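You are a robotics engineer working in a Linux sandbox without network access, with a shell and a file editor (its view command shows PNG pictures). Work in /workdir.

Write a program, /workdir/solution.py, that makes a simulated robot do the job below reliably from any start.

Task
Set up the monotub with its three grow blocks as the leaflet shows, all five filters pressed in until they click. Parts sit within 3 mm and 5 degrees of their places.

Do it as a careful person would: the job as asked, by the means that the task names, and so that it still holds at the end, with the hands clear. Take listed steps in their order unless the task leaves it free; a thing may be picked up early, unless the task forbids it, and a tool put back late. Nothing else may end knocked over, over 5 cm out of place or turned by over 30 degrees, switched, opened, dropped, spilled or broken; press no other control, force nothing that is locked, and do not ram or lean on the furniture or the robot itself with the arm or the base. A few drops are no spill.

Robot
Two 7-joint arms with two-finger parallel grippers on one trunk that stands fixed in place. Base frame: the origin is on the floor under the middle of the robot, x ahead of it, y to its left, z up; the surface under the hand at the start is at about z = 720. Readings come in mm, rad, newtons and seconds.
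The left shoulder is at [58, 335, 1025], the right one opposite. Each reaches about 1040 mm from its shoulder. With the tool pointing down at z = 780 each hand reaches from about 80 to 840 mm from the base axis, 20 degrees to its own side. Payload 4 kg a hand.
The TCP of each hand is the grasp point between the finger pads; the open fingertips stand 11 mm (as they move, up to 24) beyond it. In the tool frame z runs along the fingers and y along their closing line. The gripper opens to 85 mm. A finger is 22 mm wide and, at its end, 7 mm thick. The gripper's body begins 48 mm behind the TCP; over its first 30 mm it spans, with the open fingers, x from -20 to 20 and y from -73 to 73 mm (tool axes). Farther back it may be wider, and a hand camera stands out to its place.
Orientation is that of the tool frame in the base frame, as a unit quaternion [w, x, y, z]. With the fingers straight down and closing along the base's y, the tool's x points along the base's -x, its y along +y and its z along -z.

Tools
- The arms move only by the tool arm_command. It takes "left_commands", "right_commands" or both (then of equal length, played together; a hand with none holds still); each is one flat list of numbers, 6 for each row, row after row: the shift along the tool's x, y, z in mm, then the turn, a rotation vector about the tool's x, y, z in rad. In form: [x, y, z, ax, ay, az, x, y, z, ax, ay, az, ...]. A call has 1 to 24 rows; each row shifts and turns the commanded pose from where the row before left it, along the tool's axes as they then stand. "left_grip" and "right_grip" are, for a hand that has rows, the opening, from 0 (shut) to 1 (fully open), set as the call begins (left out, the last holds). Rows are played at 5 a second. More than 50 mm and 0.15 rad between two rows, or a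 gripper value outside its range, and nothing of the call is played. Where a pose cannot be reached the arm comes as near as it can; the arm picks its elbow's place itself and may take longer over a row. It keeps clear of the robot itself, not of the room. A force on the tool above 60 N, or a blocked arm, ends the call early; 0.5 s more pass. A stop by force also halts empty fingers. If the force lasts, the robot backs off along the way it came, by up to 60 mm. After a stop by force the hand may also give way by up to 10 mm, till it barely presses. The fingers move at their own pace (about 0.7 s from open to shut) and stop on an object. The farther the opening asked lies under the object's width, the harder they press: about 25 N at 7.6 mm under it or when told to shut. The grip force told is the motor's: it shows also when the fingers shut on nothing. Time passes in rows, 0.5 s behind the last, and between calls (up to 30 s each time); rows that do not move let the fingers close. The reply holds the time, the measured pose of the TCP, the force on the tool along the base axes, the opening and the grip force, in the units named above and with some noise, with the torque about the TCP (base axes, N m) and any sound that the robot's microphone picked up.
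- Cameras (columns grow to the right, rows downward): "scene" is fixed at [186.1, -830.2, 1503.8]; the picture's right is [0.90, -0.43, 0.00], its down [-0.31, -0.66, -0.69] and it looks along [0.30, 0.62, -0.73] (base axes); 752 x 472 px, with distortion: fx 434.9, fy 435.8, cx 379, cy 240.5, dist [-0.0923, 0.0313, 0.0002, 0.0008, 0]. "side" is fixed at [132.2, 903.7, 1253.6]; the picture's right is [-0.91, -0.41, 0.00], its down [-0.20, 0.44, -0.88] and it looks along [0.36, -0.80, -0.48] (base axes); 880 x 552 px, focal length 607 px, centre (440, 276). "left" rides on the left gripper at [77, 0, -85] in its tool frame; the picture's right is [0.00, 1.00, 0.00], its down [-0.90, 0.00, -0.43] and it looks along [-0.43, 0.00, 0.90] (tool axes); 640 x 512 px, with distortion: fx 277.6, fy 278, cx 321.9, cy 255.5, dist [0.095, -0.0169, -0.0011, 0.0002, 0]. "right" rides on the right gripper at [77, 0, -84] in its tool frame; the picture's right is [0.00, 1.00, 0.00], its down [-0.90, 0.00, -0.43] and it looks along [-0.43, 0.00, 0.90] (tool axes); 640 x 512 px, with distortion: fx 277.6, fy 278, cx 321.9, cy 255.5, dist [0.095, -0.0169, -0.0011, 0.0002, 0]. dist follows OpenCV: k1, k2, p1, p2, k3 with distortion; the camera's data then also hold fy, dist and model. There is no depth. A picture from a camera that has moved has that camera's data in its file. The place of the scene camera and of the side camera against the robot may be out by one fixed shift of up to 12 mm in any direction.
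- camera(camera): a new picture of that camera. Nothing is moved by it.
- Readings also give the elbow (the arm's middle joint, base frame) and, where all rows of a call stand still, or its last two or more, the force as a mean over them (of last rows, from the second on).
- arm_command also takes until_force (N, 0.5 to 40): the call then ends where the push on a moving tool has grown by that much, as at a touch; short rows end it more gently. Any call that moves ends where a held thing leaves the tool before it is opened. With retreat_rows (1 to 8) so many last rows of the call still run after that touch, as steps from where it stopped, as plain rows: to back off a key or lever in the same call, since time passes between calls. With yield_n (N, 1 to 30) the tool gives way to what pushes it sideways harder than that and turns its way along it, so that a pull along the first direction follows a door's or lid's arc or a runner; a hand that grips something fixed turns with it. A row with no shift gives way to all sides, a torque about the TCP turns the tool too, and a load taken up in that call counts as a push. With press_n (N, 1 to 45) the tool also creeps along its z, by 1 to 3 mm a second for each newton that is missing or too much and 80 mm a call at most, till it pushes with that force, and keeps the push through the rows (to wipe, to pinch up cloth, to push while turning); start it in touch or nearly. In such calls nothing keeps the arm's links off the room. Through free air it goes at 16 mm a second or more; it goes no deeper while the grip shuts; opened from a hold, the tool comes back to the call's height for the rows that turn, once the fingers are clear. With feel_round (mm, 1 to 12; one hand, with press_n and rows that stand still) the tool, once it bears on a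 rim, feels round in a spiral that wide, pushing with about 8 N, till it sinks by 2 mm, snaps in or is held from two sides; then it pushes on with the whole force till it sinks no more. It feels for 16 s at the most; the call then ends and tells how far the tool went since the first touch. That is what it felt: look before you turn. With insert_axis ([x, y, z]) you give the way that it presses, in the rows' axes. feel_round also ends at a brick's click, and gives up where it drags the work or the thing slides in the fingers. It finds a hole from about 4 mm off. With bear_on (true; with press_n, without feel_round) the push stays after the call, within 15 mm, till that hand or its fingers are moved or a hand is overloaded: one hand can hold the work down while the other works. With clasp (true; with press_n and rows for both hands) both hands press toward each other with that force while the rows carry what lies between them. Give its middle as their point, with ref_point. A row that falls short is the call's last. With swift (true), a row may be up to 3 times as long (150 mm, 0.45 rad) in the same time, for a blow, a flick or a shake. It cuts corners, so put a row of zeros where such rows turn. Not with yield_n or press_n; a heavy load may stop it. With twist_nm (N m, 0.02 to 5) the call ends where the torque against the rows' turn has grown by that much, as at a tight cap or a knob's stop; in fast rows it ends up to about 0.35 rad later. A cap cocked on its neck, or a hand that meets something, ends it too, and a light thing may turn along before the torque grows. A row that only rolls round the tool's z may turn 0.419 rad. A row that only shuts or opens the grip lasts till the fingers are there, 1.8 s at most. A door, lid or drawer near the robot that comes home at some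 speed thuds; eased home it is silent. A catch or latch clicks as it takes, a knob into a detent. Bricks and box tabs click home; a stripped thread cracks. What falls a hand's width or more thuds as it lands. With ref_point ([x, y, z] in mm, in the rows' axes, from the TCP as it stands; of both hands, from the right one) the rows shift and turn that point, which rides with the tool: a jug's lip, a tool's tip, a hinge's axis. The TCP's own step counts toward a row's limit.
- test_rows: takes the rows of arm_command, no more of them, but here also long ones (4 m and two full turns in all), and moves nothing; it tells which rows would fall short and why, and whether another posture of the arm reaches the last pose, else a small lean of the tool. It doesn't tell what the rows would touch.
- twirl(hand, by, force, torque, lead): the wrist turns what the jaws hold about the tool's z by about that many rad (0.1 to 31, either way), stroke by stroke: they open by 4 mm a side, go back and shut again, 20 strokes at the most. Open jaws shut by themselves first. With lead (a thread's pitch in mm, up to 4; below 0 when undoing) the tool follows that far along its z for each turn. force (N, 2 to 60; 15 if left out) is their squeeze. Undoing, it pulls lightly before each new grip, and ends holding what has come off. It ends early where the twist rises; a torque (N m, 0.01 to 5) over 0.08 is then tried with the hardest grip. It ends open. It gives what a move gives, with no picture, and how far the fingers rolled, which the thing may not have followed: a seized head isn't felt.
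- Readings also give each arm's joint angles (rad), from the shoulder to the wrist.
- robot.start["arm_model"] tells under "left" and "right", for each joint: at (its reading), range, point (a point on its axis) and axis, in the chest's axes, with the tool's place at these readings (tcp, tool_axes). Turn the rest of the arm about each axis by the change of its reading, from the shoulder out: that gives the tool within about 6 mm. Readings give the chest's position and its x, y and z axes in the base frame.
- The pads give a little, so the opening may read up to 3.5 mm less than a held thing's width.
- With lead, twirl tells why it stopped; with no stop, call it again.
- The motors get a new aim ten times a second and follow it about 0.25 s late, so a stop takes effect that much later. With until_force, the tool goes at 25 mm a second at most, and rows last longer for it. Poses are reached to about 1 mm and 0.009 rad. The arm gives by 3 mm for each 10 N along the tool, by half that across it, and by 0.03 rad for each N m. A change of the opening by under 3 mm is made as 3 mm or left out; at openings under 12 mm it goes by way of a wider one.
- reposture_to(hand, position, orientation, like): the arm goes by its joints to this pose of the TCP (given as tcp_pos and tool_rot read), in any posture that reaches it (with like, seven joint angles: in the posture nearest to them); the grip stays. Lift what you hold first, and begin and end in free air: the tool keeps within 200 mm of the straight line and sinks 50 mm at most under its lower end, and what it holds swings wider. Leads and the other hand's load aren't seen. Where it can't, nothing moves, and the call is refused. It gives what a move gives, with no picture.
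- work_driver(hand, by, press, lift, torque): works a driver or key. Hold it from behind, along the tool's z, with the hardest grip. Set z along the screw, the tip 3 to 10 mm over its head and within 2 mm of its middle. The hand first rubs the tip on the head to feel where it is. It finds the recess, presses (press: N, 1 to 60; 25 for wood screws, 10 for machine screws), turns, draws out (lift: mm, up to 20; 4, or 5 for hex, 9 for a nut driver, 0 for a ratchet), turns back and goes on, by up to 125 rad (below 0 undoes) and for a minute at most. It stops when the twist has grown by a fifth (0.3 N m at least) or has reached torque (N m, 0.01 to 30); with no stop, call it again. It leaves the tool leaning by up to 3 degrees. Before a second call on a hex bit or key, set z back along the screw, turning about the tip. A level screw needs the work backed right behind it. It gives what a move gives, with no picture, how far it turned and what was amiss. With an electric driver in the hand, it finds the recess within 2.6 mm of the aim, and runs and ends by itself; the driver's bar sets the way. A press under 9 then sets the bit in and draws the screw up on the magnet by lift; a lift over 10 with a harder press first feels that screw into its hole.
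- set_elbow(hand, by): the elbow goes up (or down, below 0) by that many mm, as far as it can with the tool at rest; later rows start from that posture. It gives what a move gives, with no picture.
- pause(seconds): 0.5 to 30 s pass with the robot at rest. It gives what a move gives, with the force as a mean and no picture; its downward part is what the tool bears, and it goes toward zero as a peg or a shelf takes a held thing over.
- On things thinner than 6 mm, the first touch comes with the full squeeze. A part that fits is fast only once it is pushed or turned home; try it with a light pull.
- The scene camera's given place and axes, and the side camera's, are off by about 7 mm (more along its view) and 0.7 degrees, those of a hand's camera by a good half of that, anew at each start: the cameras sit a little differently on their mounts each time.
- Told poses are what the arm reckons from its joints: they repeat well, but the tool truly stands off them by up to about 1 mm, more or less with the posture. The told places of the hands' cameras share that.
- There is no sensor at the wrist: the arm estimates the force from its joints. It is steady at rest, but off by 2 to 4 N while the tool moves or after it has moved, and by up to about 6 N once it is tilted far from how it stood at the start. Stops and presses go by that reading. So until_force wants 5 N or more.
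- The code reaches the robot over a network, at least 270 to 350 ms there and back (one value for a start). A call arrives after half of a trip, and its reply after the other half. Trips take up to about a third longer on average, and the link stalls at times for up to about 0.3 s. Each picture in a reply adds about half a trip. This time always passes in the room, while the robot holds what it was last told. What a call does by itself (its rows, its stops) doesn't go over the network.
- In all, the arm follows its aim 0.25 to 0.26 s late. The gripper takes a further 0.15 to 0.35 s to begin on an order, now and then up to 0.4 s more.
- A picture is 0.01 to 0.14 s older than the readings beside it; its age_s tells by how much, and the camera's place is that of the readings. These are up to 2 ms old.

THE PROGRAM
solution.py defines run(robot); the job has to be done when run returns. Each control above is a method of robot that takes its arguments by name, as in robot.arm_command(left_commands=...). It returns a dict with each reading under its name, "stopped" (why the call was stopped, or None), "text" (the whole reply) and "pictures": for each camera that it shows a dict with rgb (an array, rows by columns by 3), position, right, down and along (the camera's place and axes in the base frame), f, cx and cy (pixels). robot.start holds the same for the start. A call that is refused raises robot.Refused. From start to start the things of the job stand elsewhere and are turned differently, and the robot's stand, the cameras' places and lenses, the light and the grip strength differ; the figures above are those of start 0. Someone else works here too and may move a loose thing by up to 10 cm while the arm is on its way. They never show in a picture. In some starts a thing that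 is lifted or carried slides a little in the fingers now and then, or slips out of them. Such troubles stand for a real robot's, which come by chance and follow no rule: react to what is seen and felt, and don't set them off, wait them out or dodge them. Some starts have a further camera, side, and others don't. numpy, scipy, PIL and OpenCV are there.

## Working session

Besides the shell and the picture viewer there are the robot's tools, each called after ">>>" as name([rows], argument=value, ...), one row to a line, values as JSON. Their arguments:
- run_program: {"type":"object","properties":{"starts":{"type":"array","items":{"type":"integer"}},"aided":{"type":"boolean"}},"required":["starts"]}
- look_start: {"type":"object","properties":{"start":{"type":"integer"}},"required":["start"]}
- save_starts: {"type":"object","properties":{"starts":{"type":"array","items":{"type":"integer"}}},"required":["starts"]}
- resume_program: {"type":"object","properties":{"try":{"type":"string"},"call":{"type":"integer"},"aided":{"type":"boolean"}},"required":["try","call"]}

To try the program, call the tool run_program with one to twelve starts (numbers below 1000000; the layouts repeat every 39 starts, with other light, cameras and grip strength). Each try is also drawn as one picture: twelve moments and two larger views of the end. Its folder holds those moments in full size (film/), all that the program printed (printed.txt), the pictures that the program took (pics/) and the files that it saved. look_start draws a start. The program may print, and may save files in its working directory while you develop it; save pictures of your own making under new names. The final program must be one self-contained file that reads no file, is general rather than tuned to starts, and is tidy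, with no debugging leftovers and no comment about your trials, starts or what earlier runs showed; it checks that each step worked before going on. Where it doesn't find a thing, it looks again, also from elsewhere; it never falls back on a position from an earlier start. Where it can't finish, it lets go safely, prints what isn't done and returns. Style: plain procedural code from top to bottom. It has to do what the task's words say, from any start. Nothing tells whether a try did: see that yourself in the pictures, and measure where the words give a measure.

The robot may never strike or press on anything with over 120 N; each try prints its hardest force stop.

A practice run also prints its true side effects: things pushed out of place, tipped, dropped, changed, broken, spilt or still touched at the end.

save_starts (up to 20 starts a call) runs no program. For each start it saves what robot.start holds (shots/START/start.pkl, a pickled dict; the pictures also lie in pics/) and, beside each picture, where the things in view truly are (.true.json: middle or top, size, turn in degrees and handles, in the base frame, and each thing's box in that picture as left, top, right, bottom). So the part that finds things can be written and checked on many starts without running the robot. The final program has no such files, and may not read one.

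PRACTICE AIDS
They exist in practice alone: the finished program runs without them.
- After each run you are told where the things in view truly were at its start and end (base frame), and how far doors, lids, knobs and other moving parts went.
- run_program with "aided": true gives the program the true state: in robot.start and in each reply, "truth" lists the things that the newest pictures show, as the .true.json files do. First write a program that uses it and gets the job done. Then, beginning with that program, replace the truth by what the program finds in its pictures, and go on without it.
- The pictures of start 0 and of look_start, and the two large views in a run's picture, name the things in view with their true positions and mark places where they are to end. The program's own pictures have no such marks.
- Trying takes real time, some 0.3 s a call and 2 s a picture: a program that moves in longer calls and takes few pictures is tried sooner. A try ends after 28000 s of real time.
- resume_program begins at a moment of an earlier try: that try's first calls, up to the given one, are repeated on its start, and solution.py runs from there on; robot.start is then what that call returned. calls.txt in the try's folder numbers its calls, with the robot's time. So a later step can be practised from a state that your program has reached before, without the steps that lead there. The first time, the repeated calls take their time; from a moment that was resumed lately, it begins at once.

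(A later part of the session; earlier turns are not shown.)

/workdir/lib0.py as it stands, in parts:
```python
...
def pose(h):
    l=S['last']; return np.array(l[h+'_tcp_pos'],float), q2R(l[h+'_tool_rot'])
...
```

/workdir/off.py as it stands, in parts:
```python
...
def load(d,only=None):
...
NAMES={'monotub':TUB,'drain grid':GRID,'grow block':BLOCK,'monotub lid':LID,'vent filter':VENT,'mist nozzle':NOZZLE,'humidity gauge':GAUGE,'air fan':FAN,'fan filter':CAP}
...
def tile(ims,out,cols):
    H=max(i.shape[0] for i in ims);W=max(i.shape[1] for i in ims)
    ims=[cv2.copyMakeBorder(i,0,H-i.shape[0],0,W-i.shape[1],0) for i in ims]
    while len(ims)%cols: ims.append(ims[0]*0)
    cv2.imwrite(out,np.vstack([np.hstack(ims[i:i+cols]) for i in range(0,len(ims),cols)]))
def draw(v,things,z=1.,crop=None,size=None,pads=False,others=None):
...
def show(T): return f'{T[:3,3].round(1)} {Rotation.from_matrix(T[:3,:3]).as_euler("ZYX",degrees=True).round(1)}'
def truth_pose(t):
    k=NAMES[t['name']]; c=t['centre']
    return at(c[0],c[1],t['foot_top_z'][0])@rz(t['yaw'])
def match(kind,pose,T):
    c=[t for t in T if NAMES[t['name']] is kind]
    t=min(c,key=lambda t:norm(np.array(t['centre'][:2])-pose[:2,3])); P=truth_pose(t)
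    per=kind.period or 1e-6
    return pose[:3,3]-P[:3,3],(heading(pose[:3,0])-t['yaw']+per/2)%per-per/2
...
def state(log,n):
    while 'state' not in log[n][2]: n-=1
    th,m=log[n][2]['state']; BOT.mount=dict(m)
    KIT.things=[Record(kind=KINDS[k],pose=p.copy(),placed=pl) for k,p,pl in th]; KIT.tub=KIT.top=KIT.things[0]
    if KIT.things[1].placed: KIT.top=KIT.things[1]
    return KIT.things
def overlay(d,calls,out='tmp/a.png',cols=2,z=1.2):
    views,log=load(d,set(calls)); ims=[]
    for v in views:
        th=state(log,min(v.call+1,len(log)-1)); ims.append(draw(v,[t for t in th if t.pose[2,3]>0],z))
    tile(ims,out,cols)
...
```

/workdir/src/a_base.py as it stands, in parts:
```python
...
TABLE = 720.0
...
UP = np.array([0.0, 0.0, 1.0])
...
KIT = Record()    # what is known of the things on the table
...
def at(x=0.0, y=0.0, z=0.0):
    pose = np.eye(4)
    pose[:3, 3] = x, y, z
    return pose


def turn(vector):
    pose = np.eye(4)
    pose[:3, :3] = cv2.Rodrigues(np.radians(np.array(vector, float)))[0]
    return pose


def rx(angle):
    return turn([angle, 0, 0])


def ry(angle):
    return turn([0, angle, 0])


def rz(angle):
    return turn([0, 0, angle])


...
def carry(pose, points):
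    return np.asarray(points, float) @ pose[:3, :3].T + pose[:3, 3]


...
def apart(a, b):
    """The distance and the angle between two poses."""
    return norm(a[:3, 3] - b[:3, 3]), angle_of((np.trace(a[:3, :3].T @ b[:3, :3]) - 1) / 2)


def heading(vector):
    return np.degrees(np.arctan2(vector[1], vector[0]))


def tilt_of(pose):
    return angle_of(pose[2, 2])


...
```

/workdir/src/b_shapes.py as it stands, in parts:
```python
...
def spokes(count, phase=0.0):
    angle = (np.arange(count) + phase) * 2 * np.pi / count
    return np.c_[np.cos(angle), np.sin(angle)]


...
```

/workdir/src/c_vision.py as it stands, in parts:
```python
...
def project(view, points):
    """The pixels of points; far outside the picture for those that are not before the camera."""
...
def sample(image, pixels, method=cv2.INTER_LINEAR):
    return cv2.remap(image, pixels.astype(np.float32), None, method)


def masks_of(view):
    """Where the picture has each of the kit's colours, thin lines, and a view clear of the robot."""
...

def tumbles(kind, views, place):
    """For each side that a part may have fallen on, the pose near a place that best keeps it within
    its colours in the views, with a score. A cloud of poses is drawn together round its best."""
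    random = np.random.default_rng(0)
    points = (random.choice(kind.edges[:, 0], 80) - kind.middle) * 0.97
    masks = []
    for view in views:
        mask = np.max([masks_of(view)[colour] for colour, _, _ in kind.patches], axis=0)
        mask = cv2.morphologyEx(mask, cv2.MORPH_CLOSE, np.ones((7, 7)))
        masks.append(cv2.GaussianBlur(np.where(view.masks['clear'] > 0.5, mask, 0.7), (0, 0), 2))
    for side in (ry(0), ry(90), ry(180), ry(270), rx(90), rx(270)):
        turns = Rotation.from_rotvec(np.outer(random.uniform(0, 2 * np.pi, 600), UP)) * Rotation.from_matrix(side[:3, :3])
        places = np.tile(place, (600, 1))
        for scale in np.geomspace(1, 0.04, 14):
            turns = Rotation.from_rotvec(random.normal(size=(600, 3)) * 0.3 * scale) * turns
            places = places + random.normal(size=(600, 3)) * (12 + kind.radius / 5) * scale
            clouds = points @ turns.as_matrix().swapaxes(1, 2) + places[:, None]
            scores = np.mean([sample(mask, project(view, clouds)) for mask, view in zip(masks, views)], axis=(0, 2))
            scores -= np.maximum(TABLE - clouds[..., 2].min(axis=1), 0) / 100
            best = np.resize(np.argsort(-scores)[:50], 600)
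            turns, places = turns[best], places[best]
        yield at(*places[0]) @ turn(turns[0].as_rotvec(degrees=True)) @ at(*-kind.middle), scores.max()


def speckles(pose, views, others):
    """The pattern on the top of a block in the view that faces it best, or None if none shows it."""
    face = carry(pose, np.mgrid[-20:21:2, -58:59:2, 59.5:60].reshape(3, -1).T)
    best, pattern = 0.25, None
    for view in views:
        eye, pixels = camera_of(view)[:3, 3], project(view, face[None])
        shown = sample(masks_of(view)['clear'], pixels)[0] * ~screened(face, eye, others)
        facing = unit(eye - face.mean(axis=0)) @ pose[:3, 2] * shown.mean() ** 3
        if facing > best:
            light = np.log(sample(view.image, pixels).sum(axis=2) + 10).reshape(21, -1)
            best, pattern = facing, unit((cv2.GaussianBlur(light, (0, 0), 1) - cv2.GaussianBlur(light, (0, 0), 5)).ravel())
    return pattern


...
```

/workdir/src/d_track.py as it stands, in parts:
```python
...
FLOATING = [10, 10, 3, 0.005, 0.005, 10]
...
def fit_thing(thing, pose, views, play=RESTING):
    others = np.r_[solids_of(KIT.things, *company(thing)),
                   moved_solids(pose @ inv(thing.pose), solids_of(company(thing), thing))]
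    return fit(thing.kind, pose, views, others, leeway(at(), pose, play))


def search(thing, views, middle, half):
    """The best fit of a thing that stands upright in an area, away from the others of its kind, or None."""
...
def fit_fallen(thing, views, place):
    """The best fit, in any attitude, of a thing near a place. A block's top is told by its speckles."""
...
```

```bash
cd /workdir && grep -v 'survey\|trim' runs/016_start7/log.txt | awk '/take drain/{f=1} f' | grep -v 'locate \(grow\|vent\|fan\|mist\|hum\|lid\)' | cut -c1-230 | awk 'NR<=50 || /SETBACK|take|EXAM/' | head -100
```

```text
11 t20 take drain grid left [223.   9.   0.] 15.1 30
14 t58 locate drain grid (0.2 1.1 -0.0 | 0.0 0.0 0.2) 0.7 314
16 t61 locate drain grid (-0.2 -0.1 -0.0 | -0.0 -0.0 0.1) 0.57 271
16 t61 search drain grid ('(637.1 295.5 720.0 | -0.0 -0.0 133.1)', (0.45), (0.97), 272)
19 t66 locate drain grid (0.3 -1.0 -0.0 | -0.0 0.0 0.0) 0.79 335
23 t75 locate drain grid (-0.2 1.2 -0.0 | -0.0 -0.0 -0.1) 0.59 198
23 t75 search drain grid None
26 t80 locate drain grid (-0.2 -0.9 -0.0 | -0.0 -0.0 -0.1) 0.84 335
29 t88 width 5.9
31 t91 in hand drain grid (-0.3 -0.4 0.9 | 0.1 -0.1 -0.2) 0.71 178
35 t103 locate tub (0.2 0.1 0.0 | -0.0 0.0 -0.0) 0.89 296
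35 t103 in hand drain grid (0.2 0.2 0.1 | 0.2 -0.1 0.0) 0.78 178
35 t103 put drain grid [206.   9.   0.] 0.7
38 t111 in hand drain grid (0.1 0.2 -0.0 | 0.3 0.0 -0.0) 0.79 178
41 t116 lowered (-0.3 0.3 0.3 | -0.2 0.1 0.0) [ 1.1 -0.3 -2.2]
45 t122 locate tub (-2.0 -0.6 -0.0 | 0.0 0.0 0.3) 0.75 391
45 t122 SITS drain grid (2.1 -0.4 -0.8 | -0.3 0.1 -0.3) 0.93 328
45 t122 LEVEL drain grid (2.1 -0.4 -0.0 | -0.0 0.0 -0.3) 0.93 328
45 t122 take drain grid right [-154.    9.   -0.] 0.5 30
49 t135 locate drain grid (1.7 1.5 0.0 | -0.0 0.0 -0.2) 0.95 313
51 t137 locate drain grid (0.1 0.1 0.0 | -0.0 -0.0 -0.0) 0.85 270
53 t141 locate drain grid (0.3 -0.0 0.0 | -0.0 0.0 -0.0) 0.76 197
54 t144 width 5.9
55 t146 stopped stopped in row 7 (right hand): the held thing left the tool; the commanded pose is now the {'right': ('(467.9 -66.4 811.8 | 179.9 -9.2 25.7)', array([-2. ,  0.4, -1.9]))}
55 t146 SETBACK the drain grid slipped out of the fingers
69 t171 locate tub (1.2 0.7 -0.0 | -0.0 -0.0 -0.3) 0.89 830
69 t171 sightings [(0.63, array([ 488., -100.,  739.])), (0.53, array([484., -96., 772.])), (0.46, array([492., -80., 805.])), (0.42, array([464., -52., 739.])), (0.4, array([492., -72., 838.])), (0.37, array([496., -64., 871.]))]
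79 t204 tumble (433.9 -113.8 775.3 | 2.1 -24.2 -172.9) 0.13 0.68
79 t204 tumble (434.9 -131.9 836.3 | -8.5 55.2 8.2) 0.16 0.62
79 t204 tumble (488.9 -115.7 814.7 | 178.9 -41.7 -153.6) 0.18 0.68
79 t204 tumble (481.1 -110.6 816.4 | -179.7 -42.7 -154.1) 0.13 0.68
79 t204 tumble (470.9 -114.0 827.2 | 125.1 -7.4 -84.6) 0.18 0.66
79 t204 tumble (451.0 -84.9 806.5 | -122.2 3.6 116.3) 0.14 0.66
89 t234 tumble (480.4 -92.4 768.3 | -34.3 -0.4 117.0) 0.27 0.77
89 t234 tumble (498.3 -74.4 809.1 | 75.7 -3.1 -37.1) 0.14 0.71
89 t234 tumble (474.6 -95.2 784.4 | -142.8 1.3 -64.9) 0.28 0.77
89 t234 tumble (493.2 -97.3 826.4 | -178.1 -47.2 22.6) 0.21 0.76
89 t234 tumble (460.2 -87.7 801.0 | 121.9 -1.2 140.6) 0.18 0.75
89 t234 tumble (447.8 -101.3 809.3 | -107.5 -0.2 -56.5) 0.2 0.76
99 t264 tumble (177.6 89.7 769.9 | -20.9 -12.2 67.6) 0.06 0.78
99 t264 tumble (423.0 -75.8 799.9 | -60.9 -0.9 -44.2) 0.09 0.57
99 t264 tumble (470.0 -89.0 817.9 | -179.4 -42.5 -161.3) 0.17 0.63
99 t264 tumble (474.6 -95.3 814.0 | 178.9 -40.0 -154.9) 0.22 0.64
99 t264 tumble (152.4 58.2 809.2 | 116.6 4.4 110.0) 0.07 0.79
99 t264 tumble (199.6 43.0 807.6 | -164.1 -26.7 -12.1) 0.09 0.74
99 t264 SETBACK no drain grid is found that can be brought to its place
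113 t290 locate tub (0.3 -0.0 -0.0 | 0.0 0.0 0.0) 0.82 1162
113 t290 search drain grid ('(486.3 -98.6 720.0 | 0.0 -0.0 115.8)', (0.65), (1.25), 821)
113 t290 search fan filter ('(303.6 -448.9 720.0 | 0.0 0.0 -1.1)', (0.64), (1.22), 85)
113 t290 take drain grid right [-154.    9.   -0.] 0.5 30
156 t374 take grow block left [180.  -0.   0.] 18.1 70
182 t428 take grow block left [175.  -0.   0.] 20.9 70
209 t478 take grow block left [179.  -0.   0.] 19.1 70
235 t527 take vent filter right [-300.   -5.    0.] 8.6 52
282 t619 take vent filter right [-84.   0.   0.] 9.2 52
330 t712 take vent filter left [75. -0.  0.] 10.5 52
347 t750 SETBACK the filter or its vent cannot be seen
396 t878 take vent filter right [-274.   -5.    0.] 32.6 52
441 t971 SETBACK no vent filter is found that can be brought to its place
455 t997 take vent filter left [60.  0. -0.] 8.8 52
472 t1038 SETBACK the filter or its vent cannot be seen
522 t1174 SETBACK no vent filter is found that can be brought to its place
536 t1200 take vent filter left [62.  5. -0.] 8.8 52
558 t1252 SETBACK the filter or its vent cannot be seen
607 t1381 SETBACK no vent filter is found that can be brought to its place
621 t1408 take vent filter left [60.  5. -0.] 8.7 52
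643 t1460 SETBACK the filter or its vent cannot be seen
692 t1588 SETBACK no vent filter is found that can be brought to its place
706 t1613 take vent filter left [60.  0. -0.] 8.8 52
747 t1696 take lid right [-179.    0.    0.] 12.0 40
772 t1752 take mist nozzle right [-178.  -10.    0.] 9.5 50
793 t1793 take humidity gauge right [-285.   -0.    0.] 20.8 68
813 t1834 take fan right [-286.    0.    0.] 13.5 68
835 t1875 take fan filter right [-178.  -10.   -0.] 13.7 67.5
```

```bash
cd /workdir && export OPENBLAS_NUM_THREADS=1 && cat tmp/tr.py; python3 tmp/tr.py runs/016_start7 10 70 monotub | head -30;  python3 tmp/tr.py runs/016_start7 10 70 drain | head -30; awk '$1>=330 && $1<=350' runs/016_start7/log.txt | cut -c1-200; grep trim runs/016_start7/log.txt | head -30 | awk '{printf "%s %s %s %s %s; ",$1,$4,$5,$6,$7}'
```

```text
import sys,pickle,numpy as np
d,a,b,name=sys.argv[1],int(sys.argv[2]),int(sys.argv[3]),sys.argv[4]
log=pickle.load(open('runs/'+d+'/log.pkl','rb'))
for n in range(a,b+1):
    nm,kw,r=log[n]
    h='left' if 'left_commands' in kw else 'right'
    print(n,nm[:3],r.get('t'),h[0],r.get(h+'_tcp_pos'),r.get(h+'_contact_force'),r.get(h+'_grip_width'),'|',[(t['centre'],t['yaw'],t['tilt']) for t in r.get('truth') or [] if t['name']==name][:int(sys.argv[5]) if len(sys.argv)>5 else 3])
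330 t712 locate tub (0.0 0.2 0.0 | -0.0 -0.0 -0.1) 0.64 83
330 t712 SITS vent filter (1.1 0.1 0.5 | -0.0 -0.1 0.0) 0.95 70
330 t712 take vent filter left [75. -0.  0.] 10.5 52
333 t724 locate vent filter (1.2 0.7 -0.0 | 0.0 -0.0 -0.1) 0.9 53
335 t727 locate vent filter (0.1 0.3 -0.0 | -0.0 -0.0 0.1) 0.92 53
337 t731 locate vent filter (0.2 -0.3 -0.0 | 0.0 -0.0 -0.3) 0.88 53
338 t733 width 37.0
340 t735 in hand vent filter (0.6 0.1 0.2 | 0.4 0.3 -0.2) 0.85 53
342 t739 locate tub (-0.5 -0.1 -0.0 | 0.0 -0.0 0.2) 0.67 203
342 t739 in hand vent filter (0.1 0.1 -0.1 | 0.3 -0.2 -0.1) 0.84 53
342 t739 put vent filter [116.  -0.   1.] 1.0
344 t744 locate tub (1.6 -0.1 -0.0 | 0.0 -0.0 -0.2) 0.75 218
344 t744 trim right 0.04 0.77 234
347 t750 locate tub (-0.7 -1.9 0.0 | -0.0 0.0 -0.6) 0.27 201
347 t750 search tub None
347 t750 SETBACK the filter or its vent cannot be seen
35 right -0.24 0.87 296; 45 left 0.57 0.86 393; 142 left -0.22 0.87 299; 156 right -0.58 0.89 383; 182 left -0.1 0.91 257; 209 left 0.54 0.85 259; 221 left 0.21 0.78 398; 235 left -0.3 0.81 443; 247 right 0.58 0.78 289; 252 right 0.12 0.8 264; 294 right 0.05 0.74 167; 299 right 0.02 0.75 165; 344 right 0.04 0.77 234; 410 left -0.56 0.75 249; 469 right 0.06 0.74 237; 720 right 0.18 0.82 236; 762 left 2.87 0.77 182; 785 right -0.64 0.92 251; 793 right -0.43 0.89 282; 806 right 0.17 0.76 205; 813 right -0.25 0.83 220; 835 right 0.09 0.88 182; 846 right 0.15 0.88 167; 868 right -0.47 0.89 184; Traceback (most recent call last):
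  File "/workdir/tmp/tr.py", line 3, in <module>
    log=pickle.load(open('runs/'+d+'/log.pkl','rb'))
                    ~~~~^^^^^^^^^^^^^^^^^^^^^^^^^^^
FileNotFoundError: [Errno 2] No such file or directory: 'runs/runs/016_start7/log.pkl'
Traceback (most recent call last):
  File "/workdir/tmp/tr.py", line 3, in <module>
    log=pickle.load(open('runs/'+d+'/log.pkl','rb'))
                    ~~~~^^^^^^^^^^^^^^^^^^^^^^^^^^^
FileNotFoundError: [Errno 2] No such file or directory: 'runs/runs/016_start7/log.pkl'
```

```bash
cd /workdir && export OPENBLAS_NUM_THREADS=1 && for n in 35 41 45 54 69; do python3 tmp/tr.py 016_start7 $n $n monotub;  python3 tmp/tr.py 016_start7 $n $n 'drain grid'; done;  python3 tmp/tr.py 016_start7 342 350 monotub; python3 -c "
from off import *
overlay('runs/016_start7',[45,344,347,762],z=1.25)"
```

```text
35 cam None r None None None | [([488.0, -102.0, 785.0], 116.0, 0)]
35 cam None r None None None | [([487.0, -101.0, 898.0], 116.0, 0)]
41 arm 116.2 l [465.9, -66.4, 772.2] [1.1, -0.3, -2.2] 5.9 | [([488.0, -102.0, 785.0], 116.0, 0)]
41 arm 116.2 l [465.9, -66.4, 772.2] [1.1, -0.3, -2.2] 5.9 | [([488.0, -103.0, 745.0], 116.0, 1)]
45 cam None r None None None | [([488.0, -102.0, 785.0], 116.0, 0)]
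45 cam None r None None None | [([488.0, -103.0, 744.0], 116.0, 0)]
54 arm 143.7 r [468.3, -66.5, 771.2] [-3.1, -0.2, 0.2] 5.9 | [([488.0, -102.0, 785.0], 116.0, 0)]
54 arm 143.7 r [468.3, -66.5, 771.2] [-3.1, -0.2, 0.2] 5.9 | [([488.0, -102.0, 744.0], 116.0, 0)]
69 cam None r None None None | [([488.0, -101.0, 785.0], 116.0, 0)]
69 cam None r None None None | [([487.0, -98.0, 744.0], 116.0, 0)]
342 cam None r None None None | [([488.0, -101.0, 785.0], 116.0, 0)]
343 arm 743.5 r [551.1, -229.6, 917.0] [-1.5, 0.0, -0.7] 30.4 | [([488.0, -101.0, 785.0], 116.0, 0)]
344 cam None r None None None | [([488.0, -101.0, 785.0], 116.0, 0)]
345 arm 747.9 r [550.9, -231.7, 858.4] [-1.4, 0.4, 1.1] 30.4 | [([488.0, -101.0, 785.0], 116.0, 0)]
346 arm 749.9 r [550.6, -231.4, 858.4] [-1.4, 1.7, 0.8] 2.6 | [([488.0, -102.0, 785.0], 116.0, 0)]
347 cam None r None None None | [([488.0, -102.0, 785.0], 116.0, 0)]
348 arm 753.0 r [550.9, -231.7, 858.4] [-1.4, 0.8, 0.6] 18.8 | [([488.0, -102.0, 785.0], 116.0, 0)]
349 arm 754.9 r [550.9, -231.4, 903.0] [-0.9, -0.2, -0.9] 18.8 | [([488.0, -102.0, 785.0], 116.0, 0)]
350 arm 756.6 r [550.5, -232.0, 1000.1] [-1.5, 1.0, 0.0] 18.8 | [([488.0, -102.0, 785.0], 116.0, 0)]
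```

View /workdir/tmp/a.png

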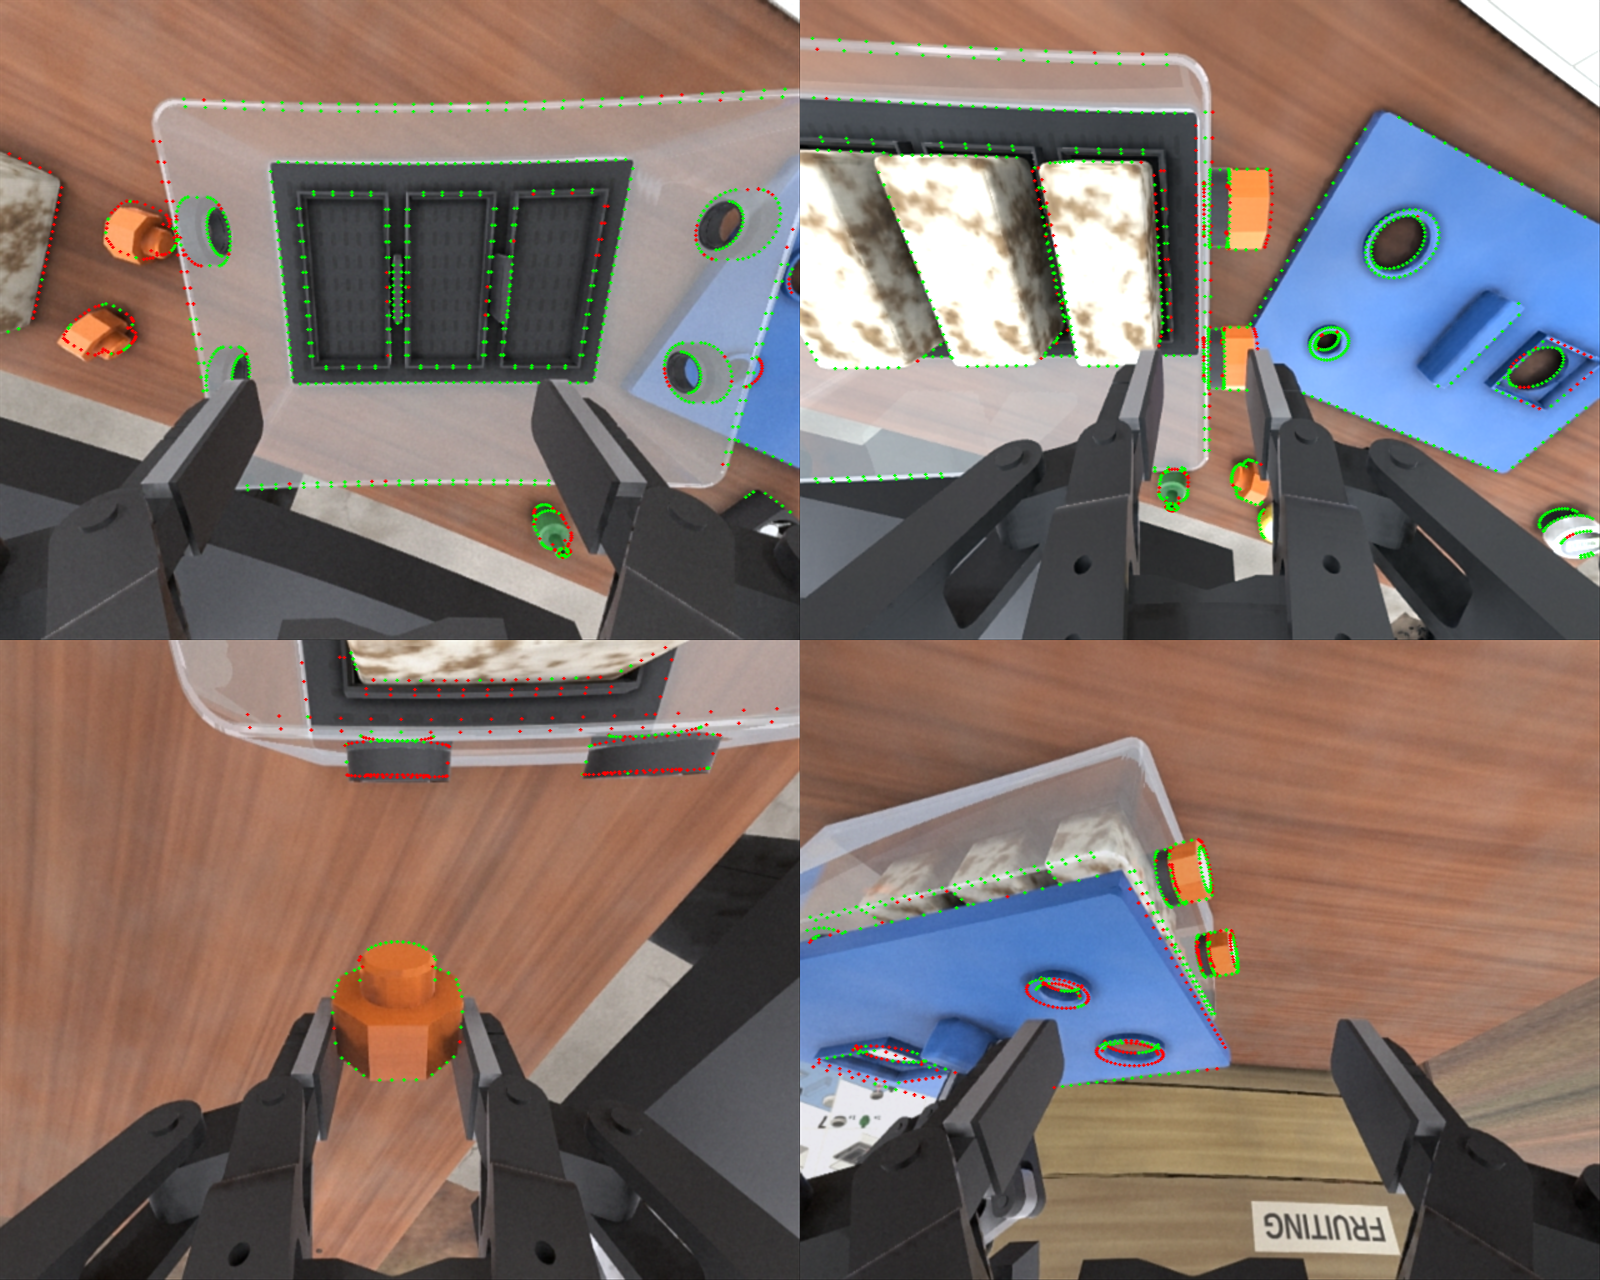

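```bash
cd /workdir && export OPENBLAS_NUM_THREADS=1 && cat > tmp/tubfit.py <<'E'
import sys,re; sys.path.insert(0,'/workdir')
from off import *
import off; off.note=lambda *a:None
d=sys.argv[1]; lo,hi=map(int,sys.argv[2:4])
lines=open(d+'/log.txt').read().split('\n')
calls={int(l.split()[0]) for l in lines if re.match(r'\d+ t\d+ locate tub',l) and lo<=int(l.split()[0])<=hi}
print([l for l in lines if ' survey ' in l][0].split('], [')[-1].split('] [')[-1])
views,log=load(d,calls)
for v in views:
    th=state(log,v.call); t=th[0]
    tr=[x for x in v.truth if x['name']=='monotub']
    if not tr: continue
    P=truth_pose(tr[0]); P=min((P,P@rz(180)),key=lambda p:apart(p,t.pose)[1])
    a=fit_thing(t,t.pose,[v])
    rs=[fit_thing(t,t.pose@at(x,y),[v]) for x in (-3,0,3) for y in (-3,0,3)]
    b=max(rs,key=lambda r:r.share); c=fit_thing(t,b.pose,[v],FLOATING)
    f=lambda r:'(%.1f %.1f %.1f %.1f) %.2f'%(*(inv(P)@r.pose)[:3,3],heading((inv(P)@r.pose)[:3,0]),r.share)
    print(v.call,v.hand[0],'z%.0f'%v.tool[2,3],a.count,f(a),'| multi',f(b),'| float',f(c), '| shares',' '.join('%.0f'%(100*r.share) for r in rs))
E
python3 tmp/tubfit.py runs/016_start7 0 480
```

```text
'(0.8 2.5 10.4 | 0.1 0.3 -0.2)', '(-0.4 4.2 4.2 | -0.1 -0.1 0.2)']
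35 r z975 296 (0.5 0.3 -0.0 -0.0) 0.89 | multi (0.5 0.3 -0.0 -0.0) 0.89 | float (0.6 0.2 0.2 -0.1) 0.87 | shares 88 89 89 88 89 89 89 89 88
45 l z938 391 (-1.6 -0.4 -0.0 0.3) 0.75 | multi (-1.8 -0.5 -0.0 0.3) 0.76 | float (-1.4 -0.4 -0.6 0.3) 0.86 | shares 76 75 68 75 75 66 38 69 29
69 r z1032 439 (1.0 -0.2 -0.0 -0.1) 0.88 | multi (0.9 -0.2 -0.0 -0.1) 0.89 | float (1.0 -0.2 0.1 -0.1) 0.88 | shares 89 88 88 88 88 88 88 88 88
113 r z1082 448 (1.1 0.7 -0.0 -0.1) 0.92 | multi (1.1 0.7 -0.0 -0.1) 0.92 | float (1.1 0.4 -0.7 -0.1) 0.91 | shares 92 92 92 92 92 92 92 92 92
142 l z975 299 (-0.9 0.1 -0.0 0.1) 0.88 | multi (-0.9 0.1 -0.0 0.1) 0.88 | float (-1.0 -0.0 0.2 0.1) 0.87 | shares 88 88 88 86 88 88 71 88 88
156 r z935 384 (0.2 0.6 -0.0 0.1) 0.76 | multi (0.3 0.7 -0.0 0.1) 0.80 | float (0.2 0.7 0.6 0.0) 0.89 | shares 29 74 73 54 76 76 51 79 80
169 l z936 68 (-1.0 -0.5 -0.0 0.2) 0.84 | multi (-1.0 -0.5 -0.0 0.2) 0.84 | float (-1.9 -0.5 -0.1 0.3) 0.82 | shares 42 82 45 54 84 41 36 68 39
182 l z956 257 (-1.7 -0.8 -0.0 0.2) 0.91 | multi (-1.7 -0.8 -0.0 0.2) 0.91 | float (-1.6 -0.8 0.1 0.2) 0.91 | shares 52 91 51 58 91 58 53 91 53
193 l z937 66 (-1.9 -1.5 -0.0 0.2) 0.86 | multi (-1.9 -1.5 -0.0 0.2) 0.86 | float (-1.6 -1.5 -0.5 0.2) 0.88 | shares 38 86 49 47 86 50 47 78 43
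209 l z960 259 (-2.0 -1.8 -0.0 0.2) 0.86 | multi (-2.0 -1.8 -0.0 0.2) 0.86 | float (-1.8 -1.8 -0.5 0.3) 0.85 | shares 54 86 51 55 86 51 57 86 55
221 l z931 398 (-1.8 -0.9 -0.0 0.2) 0.77 | multi (-1.8 -0.9 -0.0 0.2) 0.77 | float (-1.8 -0.9 -0.2 0.2) 0.78 | shares 32 77 36 40 77 64 30 77 60
235 l z953 443 (-1.5 -0.9 -0.0 0.2) 0.81 | multi (-1.6 -0.9 -0.0 0.2) 0.81 | float (-1.6 -0.9 0.3 0.2) 0.81 | shares 31 81 37 48 81 61 41 81 42
247 r z931 276 (0.5 0.2 -0.0 0.0) 0.81 | multi (0.5 0.2 -0.0 0.0) 0.81 | float (0.1 0.0 -0.6 -0.0) 0.78 | shares 30 78 37 81 81 80 81 80 80
249 l z919 239 (-1.7 -0.9 -0.0 -0.3) 0.57 | multi (-2.3 -3.4 -0.0 0.3) 0.62 | float (-2.2 -3.5 -1.6 0.3) 0.62 | shares 62 61 47 52 57 60 31 37 24
252 r z931 264 (1.4 0.6 -0.0 -0.0) 0.79 | multi (1.2 0.6 -0.0 -0.0) 0.81 | float (1.3 0.6 -0.1 -0.0) 0.80 | shares 38 81 40 78 79 79 79 79 79
282 r z882 88 (0.5 0.4 -0.0 -0.2) 0.70 | multi (0.6 0.3 -0.0 -0.1) 0.72 | float (1.2 -0.2 0.5 0.1) 0.71 | shares 45 42 40 72 70 52 69 69 45
294 r z929 167 (0.7 1.1 -0.0 -0.3) 0.73 | multi (0.7 1.2 -0.0 -0.3) 0.75 | float (0.7 1.2 -0.1 -0.3) 0.74 | shares 72 75 70 73 73 73 70 67 66
296 l z920 220 (-0.3 -0.1 -0.0 -0.6) 0.41 | multi (-1.7 0.7 -0.0 0.2) 0.59 | float (-1.5 -0.2 -0.9 -0.1) 0.57 | shares 55 59 53 48 41 51 29 28 31
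299 r z929 164 (0.6 0.9 -0.0 -0.2) 0.76 | multi (0.6 0.9 -0.0 -0.2) 0.76 | float (0.5 0.9 -0.0 -0.2) 0.75 | shares 34 40 38 75 76 74 71 70 69
330 r z882 83 (0.1 0.2 -0.0 -0.3) 0.64 | multi (0.3 0.6 -0.0 -0.4) 0.66 | float (0.3 0.3 0.1 -0.3) 0.67 | shares 42 54 64 49 64 66 49 65 56
342 l z887 203 (-0.3 0.1 -0.0 -0.1) 0.67 | multi (-0.3 0.1 -0.0 -0.1) 0.67 | float (-0.3 0.1 -0.7 -0.1) 0.65 | shares 20 24 23 62 67 61 34 34 33
344 r z917 218 (1.3 -0.0 -0.0 -0.3) 0.75 | multi (1.5 0.0 -0.0 -0.3) 0.79 | float (1.4 0.0 -0.0 -0.3) 0.75 | shares 29 42 39 63 75 53 66 79 67
347 l z887 201 (-0.2 -1.4 -0.0 -0.9) 0.27 | multi (-1.1 0.6 -0.0 -0.0) 0.61 | float (-1.1 0.6 -0.0 -0.0) 0.63 | shares 61 61 55 42 27 30 24 28 24
367 r z1065 452 (0.7 0.6 -0.0 -0.2) 0.91 | multi (0.7 0.6 -0.0 -0.2) 0.93 | float (0.6 0.6 -0.2 -0.2) 0.90 | shares 93 92 92 91 91 91 91 91 92
408 r z928 198 (0.1 1.0 -0.0 -0.1) 0.70 | multi (0.1 1.0 -0.0 -0.1) 0.72 | float (0.0 0.9 0.2 -0.1) 0.70 | shares 69 71 72 70 70 71 68 71 70
410 l z922 249 (-0.6 -0.1 -0.0 -0.0) 0.74 | multi (-0.6 -0.1 -0.0 -0.0) 0.74 | float (-0.7 -0.1 0.5 -0.0) 0.75 | shares 52 53 39 65 74 52 36 46 30
413 r z928 176 (0.1 1.3 -0.0 -0.0) 0.70 | multi (0.1 1.2 -0.0 -0.0) 0.70 | float (-0.2 1.1 0.4 -0.1) 0.70 | shares 23 67 67 70 70 69 70 70 70
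441 r z878 102 (1.3 1.4 -0.0 0.6) 0.68 | multi (1.3 1.4 -0.0 0.6) 0.69 | float (0.7 1.3 0.4 0.7) 0.65 | shares 69 68 45 69 68 64 57 58 56
455 r z1033 440 (1.2 0.7 -0.0 0.3) 0.88 | multi (1.2 0.7 -0.0 0.3) 0.89 | float (1.3 0.7 0.1 0.3) 0.88 | shares 88 89 89 88 88 88 87 87 88
467 l z886 195 (-0.0 -2.3 -0.0 -0.6) 0.46 | multi (-1.2 0.7 -0.0 0.5) 0.76 | float (-1.2 0.7 0.9 0.6) 0.77 | shares 76 75 66 51 46 44 24 26 21
469 r z918 221 (1.1 -2.6 -0.0 0.4) 0.75 | multi (1.1 0.2 -0.0 0.3) 0.84 | float (1.1 0.1 0.7 0.3) 0.79 | shares 26 48 59 57 75 84 44 62 80
472 l z886 194 (0.6 -3.6 -0.0 -0.1) 0.24 | multi (-1.0 0.6 -0.0 0.5) 0.76 | float (-1.0 0.6 0.7 0.5) 0.75 | shares 62 73 76 32 24 27 25 24 25
```

```bash
cd /workdir && export OPENBLAS_NUM_THREADS=1 && python3 - <<'E'
s=open('/workdir/src/c_vision.py').read()
a=s.index("def tumbles"); b=s.index("def speckles")
s=s[:a]+'''def filling(clouds, view, mask):
    """How well each cloud of points fills a mask: its points lie within, and what is round it does not."""
    pixels, ways = project(view, clouds), spokes(12)
    rim = np.take_along_axis(pixels, (pixels @ ways.T).argmax(axis=1)[..., None], axis=1)
    within = sample(mask, pixels).mean(axis=1) + sample(mask, rim - 3 * ways).mean(axis=1)
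    return within / 2 - sample(mask, rim + 4 * ways).mean(axis=1) / 2


def tumbles(kind, views, place):
    """For each side that a part may have fallen on, level or aslant, the pose near a place in which
    it best fills its colours in the views, with a score. A swarm of poses closes in on its best."""
    random, count, masks = np.random.default_rng(0), 300, []
    points = random.choice(kind.edges[:, 0], 100) - kind.middle
    for view in views:
        mask = np.max([masks_of(view)[colour] for colour, _, _ in kind.patches], axis=0)
        mask = cv2.morphologyEx(mask, cv2.MORPH_CLOSE, np.ones((7, 7)))
        masks.append(cv2.GaussianBlur(np.where(view.masks['clear'] > 0.5, mask, 0.5), (0, 0), 2))
    for slant, side in product((0, 0.25), (ry(0), ry(90), ry(180), ry(270), rx(90), rx(270))):
        turns = Rotation.from_matrix([(rz(yaw) @ side)[:3, :3] for yaw in random.uniform(0, 360, count)])
        places = np.tile(place, (count, 1))
        for scale in np.geomspace(1, 0.05, 12):
            turns = Rotation.from_rotvec(random.normal(size=(count, 3)) * (slant, slant, 0.4) * scale) * turns
            places = places + random.normal(size=(count, 3)) * (8 + kind.radius / 5) * scale
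            clouds = points @ turns.as_matrix().swapaxes(1, 2) + places[:, None]
            lift = np.maximum(TABLE - clouds[..., 2].min(axis=1), 0)[:, None] * UP
            scores = np.mean([filling(clouds + lift[:, None], *pair) for pair in zip(views, masks)], axis=0)
            best = np.resize(np.argsort(-scores)[:30], count)
            turns, places = turns[best], (places + lift)[best]
        yield at(*places[0]) @ turn(turns[0].as_rotvec(degrees=True)) @ at(*-kind.middle), scores.max()


'''+s[b:]
open('/workdir/src/c_vision.py','w').write(s)
E
cat > tmp/fall.py <<'E'
import sys,re; sys.path.insert(0,'/workdir')
from off import *
import off
def cases(d):
    L=open(d+'/log.txt').read().split('\n'); last=None; out=[]
    for l in L:
        if ' sightings ' in l: start=int(l.split()[0]); k=0; places=eval('[['+l.split('] [[')[-1]) if '] [[' in l else []
        m=re.search(r'take (.*) (left|right)',l)
        if m: name=m.group(1)
        if ' tumble ' in l and int(l.split()[0])!=last:
            last=int(l.split()[0])
            if k==0: out.append((name,start,last,np.array(places[0])))
            k+=1
    return out
if __name__=='__main__':
  d=sys.argv[1]; verbose=len(sys.argv)>2
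  if not verbose: off.note=lambda *a:None
  for n,(name,a,b,place) in enumerate(cases(d)):
    if verbose and str(n) not in sys.argv[2:]: continue
    views,log=load(d,set(range(a+1,b+1))); th=state(log,b); KIT.speckles=[]
    t=[t for t in th if t.kind.name==name and not t.placed]; t=min(t,key=lambda t:t.pose[2,3])
    t0=time.time(); r=fit_fallen(t,views,place)
    tr=min([x for x in views[0].truth if NAMES.get(x['name']) is t.kind],key=lambda x:norm(x['centre']-place))
    print(n,name,a,carry(r.pose,t.kind.middle).round(1),'tilt %.0f'%tilt_of(r.pose),show(r.pose),'%.2f'%r.share,'| truth',tr['centre'],tr['yaw'],tr['tilt'],'%.1fs'%(time.time()-t0))
    if verbose:
        t.pose=r.pose; tile([draw(v,[t],crop=30,size=400,others=th) for v in views],'tmp/a.png',4)
E
python3 tmp/fall.py runs/016_start0; python3 tmp/fall.py runs/016_start7
```

```text
0 humidity gauge 383 [ 402.3 -201.2  732.9] tilt 179 [ 402.4 -201.2  745.9] [-87.3   0.2 179.5] 0.91 | truth [402.0, -202.0, 733.0] 73.0 180 3.3s
1 humidity gauge 457 [ 400.3 -201.5  733.2] tilt 179 [ 400.5 -201.4  746.2] [-149.3   -0.8  180. ] 0.88 | truth [400.0, -202.0, 733.0] 72.0 180 3.8s
2 humidity gauge 501 [ 388.3 -237.   733.2] tilt 0 [ 388.3 -237.   720.2] [50.8  0.1  0.3] 0.97 | truth [388.0, -237.0, 733.0] 103.0 0 4.0s
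3 fan filter 576 [ 412.7 -440.4  728.9] tilt 0 [ 412.6 -440.4  719.5] [-76.7   0.3  -0.2] 0.97 | truth [412.0, -441.0, 729.0] 113.0 0 3.1s
0 drain grid 69 [487.2 -96.6 742.2] tilt 0 [487.1 -96.7 723. ] [115.9   0.2   0.3] 0.81 | truth [487.0, -98.0, 744.0] 116.0 0 3.1s
1 vent filter 367 [340.   80.2 738.9] tilt 178 [340.2  79.7 757.4] [  60.2   -1.  -178.5] 0.80 | truth [341.0, 79.0, 738.0] -58.0 90 2.5s
2 vent filter 492 [340.7  80.7 738.5] tilt 179 [340.9  80.3 757. ] [  59.5   -0.5 -178.7] 0.88 | truth [341.0, 79.0, 738.0] -59.0 90 2.5sTraceback (most recent call last):
  File "/workdir/tmp/fall.py", line 24, in <module>
    print(n,name,a,carry(r.pose,t.kind.middle).round(1),'tilt %.0f'%tilt_of(r.pose),show(r.pose),'%.2f'%r.share,'| truth',tr['centre'],tr['yaw'],tr['tilt'],'%.1fs'%(time.time()-t0))
                         ^^^^^^
AttributeError: 'NoneType' object has no attribute 'pose'
```

```bash
cd /workdir && grep sightings runs/016_start7/log.txt runs/016_start0/log.txt | sed 's/array//g; s/ //g' | cut -c1-330
```

```text
runs/016_start7/log.txt:69t171sightings[(0.63,([488.,-100.,739.])),(0.53,([484.,-96.,772.])),(0.46,([492.,-80.,805.])),(0.42,([464.,-52.,739.])),(0.4,([492.,-72.,838.])),(0.37,([496.,-64.,871.]))][[488.0,-100.0,739.0],[556.0,-88.0,871.0],[440.0,-4.0,739.0]]
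runs/016_start7/log.txt:367t795sightings[(0.51,([366.,-376.,738.])),(0.44,([350.,72.,738.])),(0.3,([366.,68.,772.])),(0.3,([678.,440.,838.])),(0.29,([600.,-228.,804.])),(0.29,([374.,-378.,772.]))][[350.0,72.0,738.0],[678.0,440.0,838.0],[374.0,-378.0,772.0]]
runs/016_start7/log.txt:492t1082sightings[(0.34,([348.,72.,738.])),(0.33,([366.,66.,772.])),(0.31,([604.,-222.,804.])),(0.3,([728.,386.,870.])),(0.29,([738.,-382.,838.])),(0.27,([466.,64.,804.]))][[348.0,72.0,738.0],[728.0,386.0,870.0],[738.0,-382.0,838.0]]
runs/016_start7/log.txt:578t1297sightings[(0.37,([530.,-264.,838.])),(0.33,([364.,90.,804.])),(0.29,([608.,-228.,838.])),(0.28,([340.,78.,738.])),(0.28,([518.,-262.,804.])),(0.28,([608.,502.,804.]))][[530.0,-264.0,838.0],[364.0,90.0,804.0],[608.0,-228.0,838.0]]
runs/016_start7/log.txt:663t1505sightings[(0.43,([348.,72.,738.])),(0.3,([364.,68.,772.])),(0.29,([690.,-432.,804.])),(0.29,([522.,-266.,804.])),(0.29,([600.,-224.,804.])),(0.29,([678.,438.,838.]))][[348.0,72.0,738.0],[690.0,-432.0,804.0],[678.0,438.0,838.0]]
runs/016_start0/log.txt:383t731sightings[(0.33,([406.,-204.,733.])),(0.33,([810.,-474.,766.])),(0.29,([798.,-462.,799.])),(0.26,([824.,-490.,733.])),(0.25,([444.,-74.,799.])),(0.24,([828.,-472.,799.]))][[406.0,-204.0,733.0],[810.0,-474.0,766.0],[444.0,-74.0,799.0]]
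runs/016_start0/log.txt:457t889sightings[(0.28,([406.,-208.,733.])),(0.28,([826.,-492.,733.])),(0.28,([820.,-474.,766.])),(0.24,([794.,-306.,865.])),(0.24,([800.,-412.,865.])),(0.23,([418.,-230.,766.]))][[406.0,-208.0,733.0],[826.0,-492.0,733.0],[794.0,-306.0,865.0]]
runs/016_start0/log.txt:501t1021sightings[(0.74,([388.,-238.,733.])),(0.32,([810.,-474.,766.])),(0.29,([796.,-462.,799.])),(0.28,([398.,-230.,766.])),(0.26,([400.,-264.,766.])),(0.26,([822.,-490.,733.]))][[388.0,-238.0,733.0],[810.0,-474.0,766.0],[444.0,-74.0,799.0]]
runs/016_start0/log.txt:576t1188sightings[(0.7,([412.,-440.,729.])),(0.35,([428.,-440.,762.])),(0.33,([444.,-438.,795.])),(0.31,([428.,-410.,762.])),(0.28,([456.,-436.,828.])),(0.25,([444.,-380.,795.]))][[412.0,-440.0,729.0],[444.0,-380.0,795.0],[468.0,-822.0,729.0]]
```

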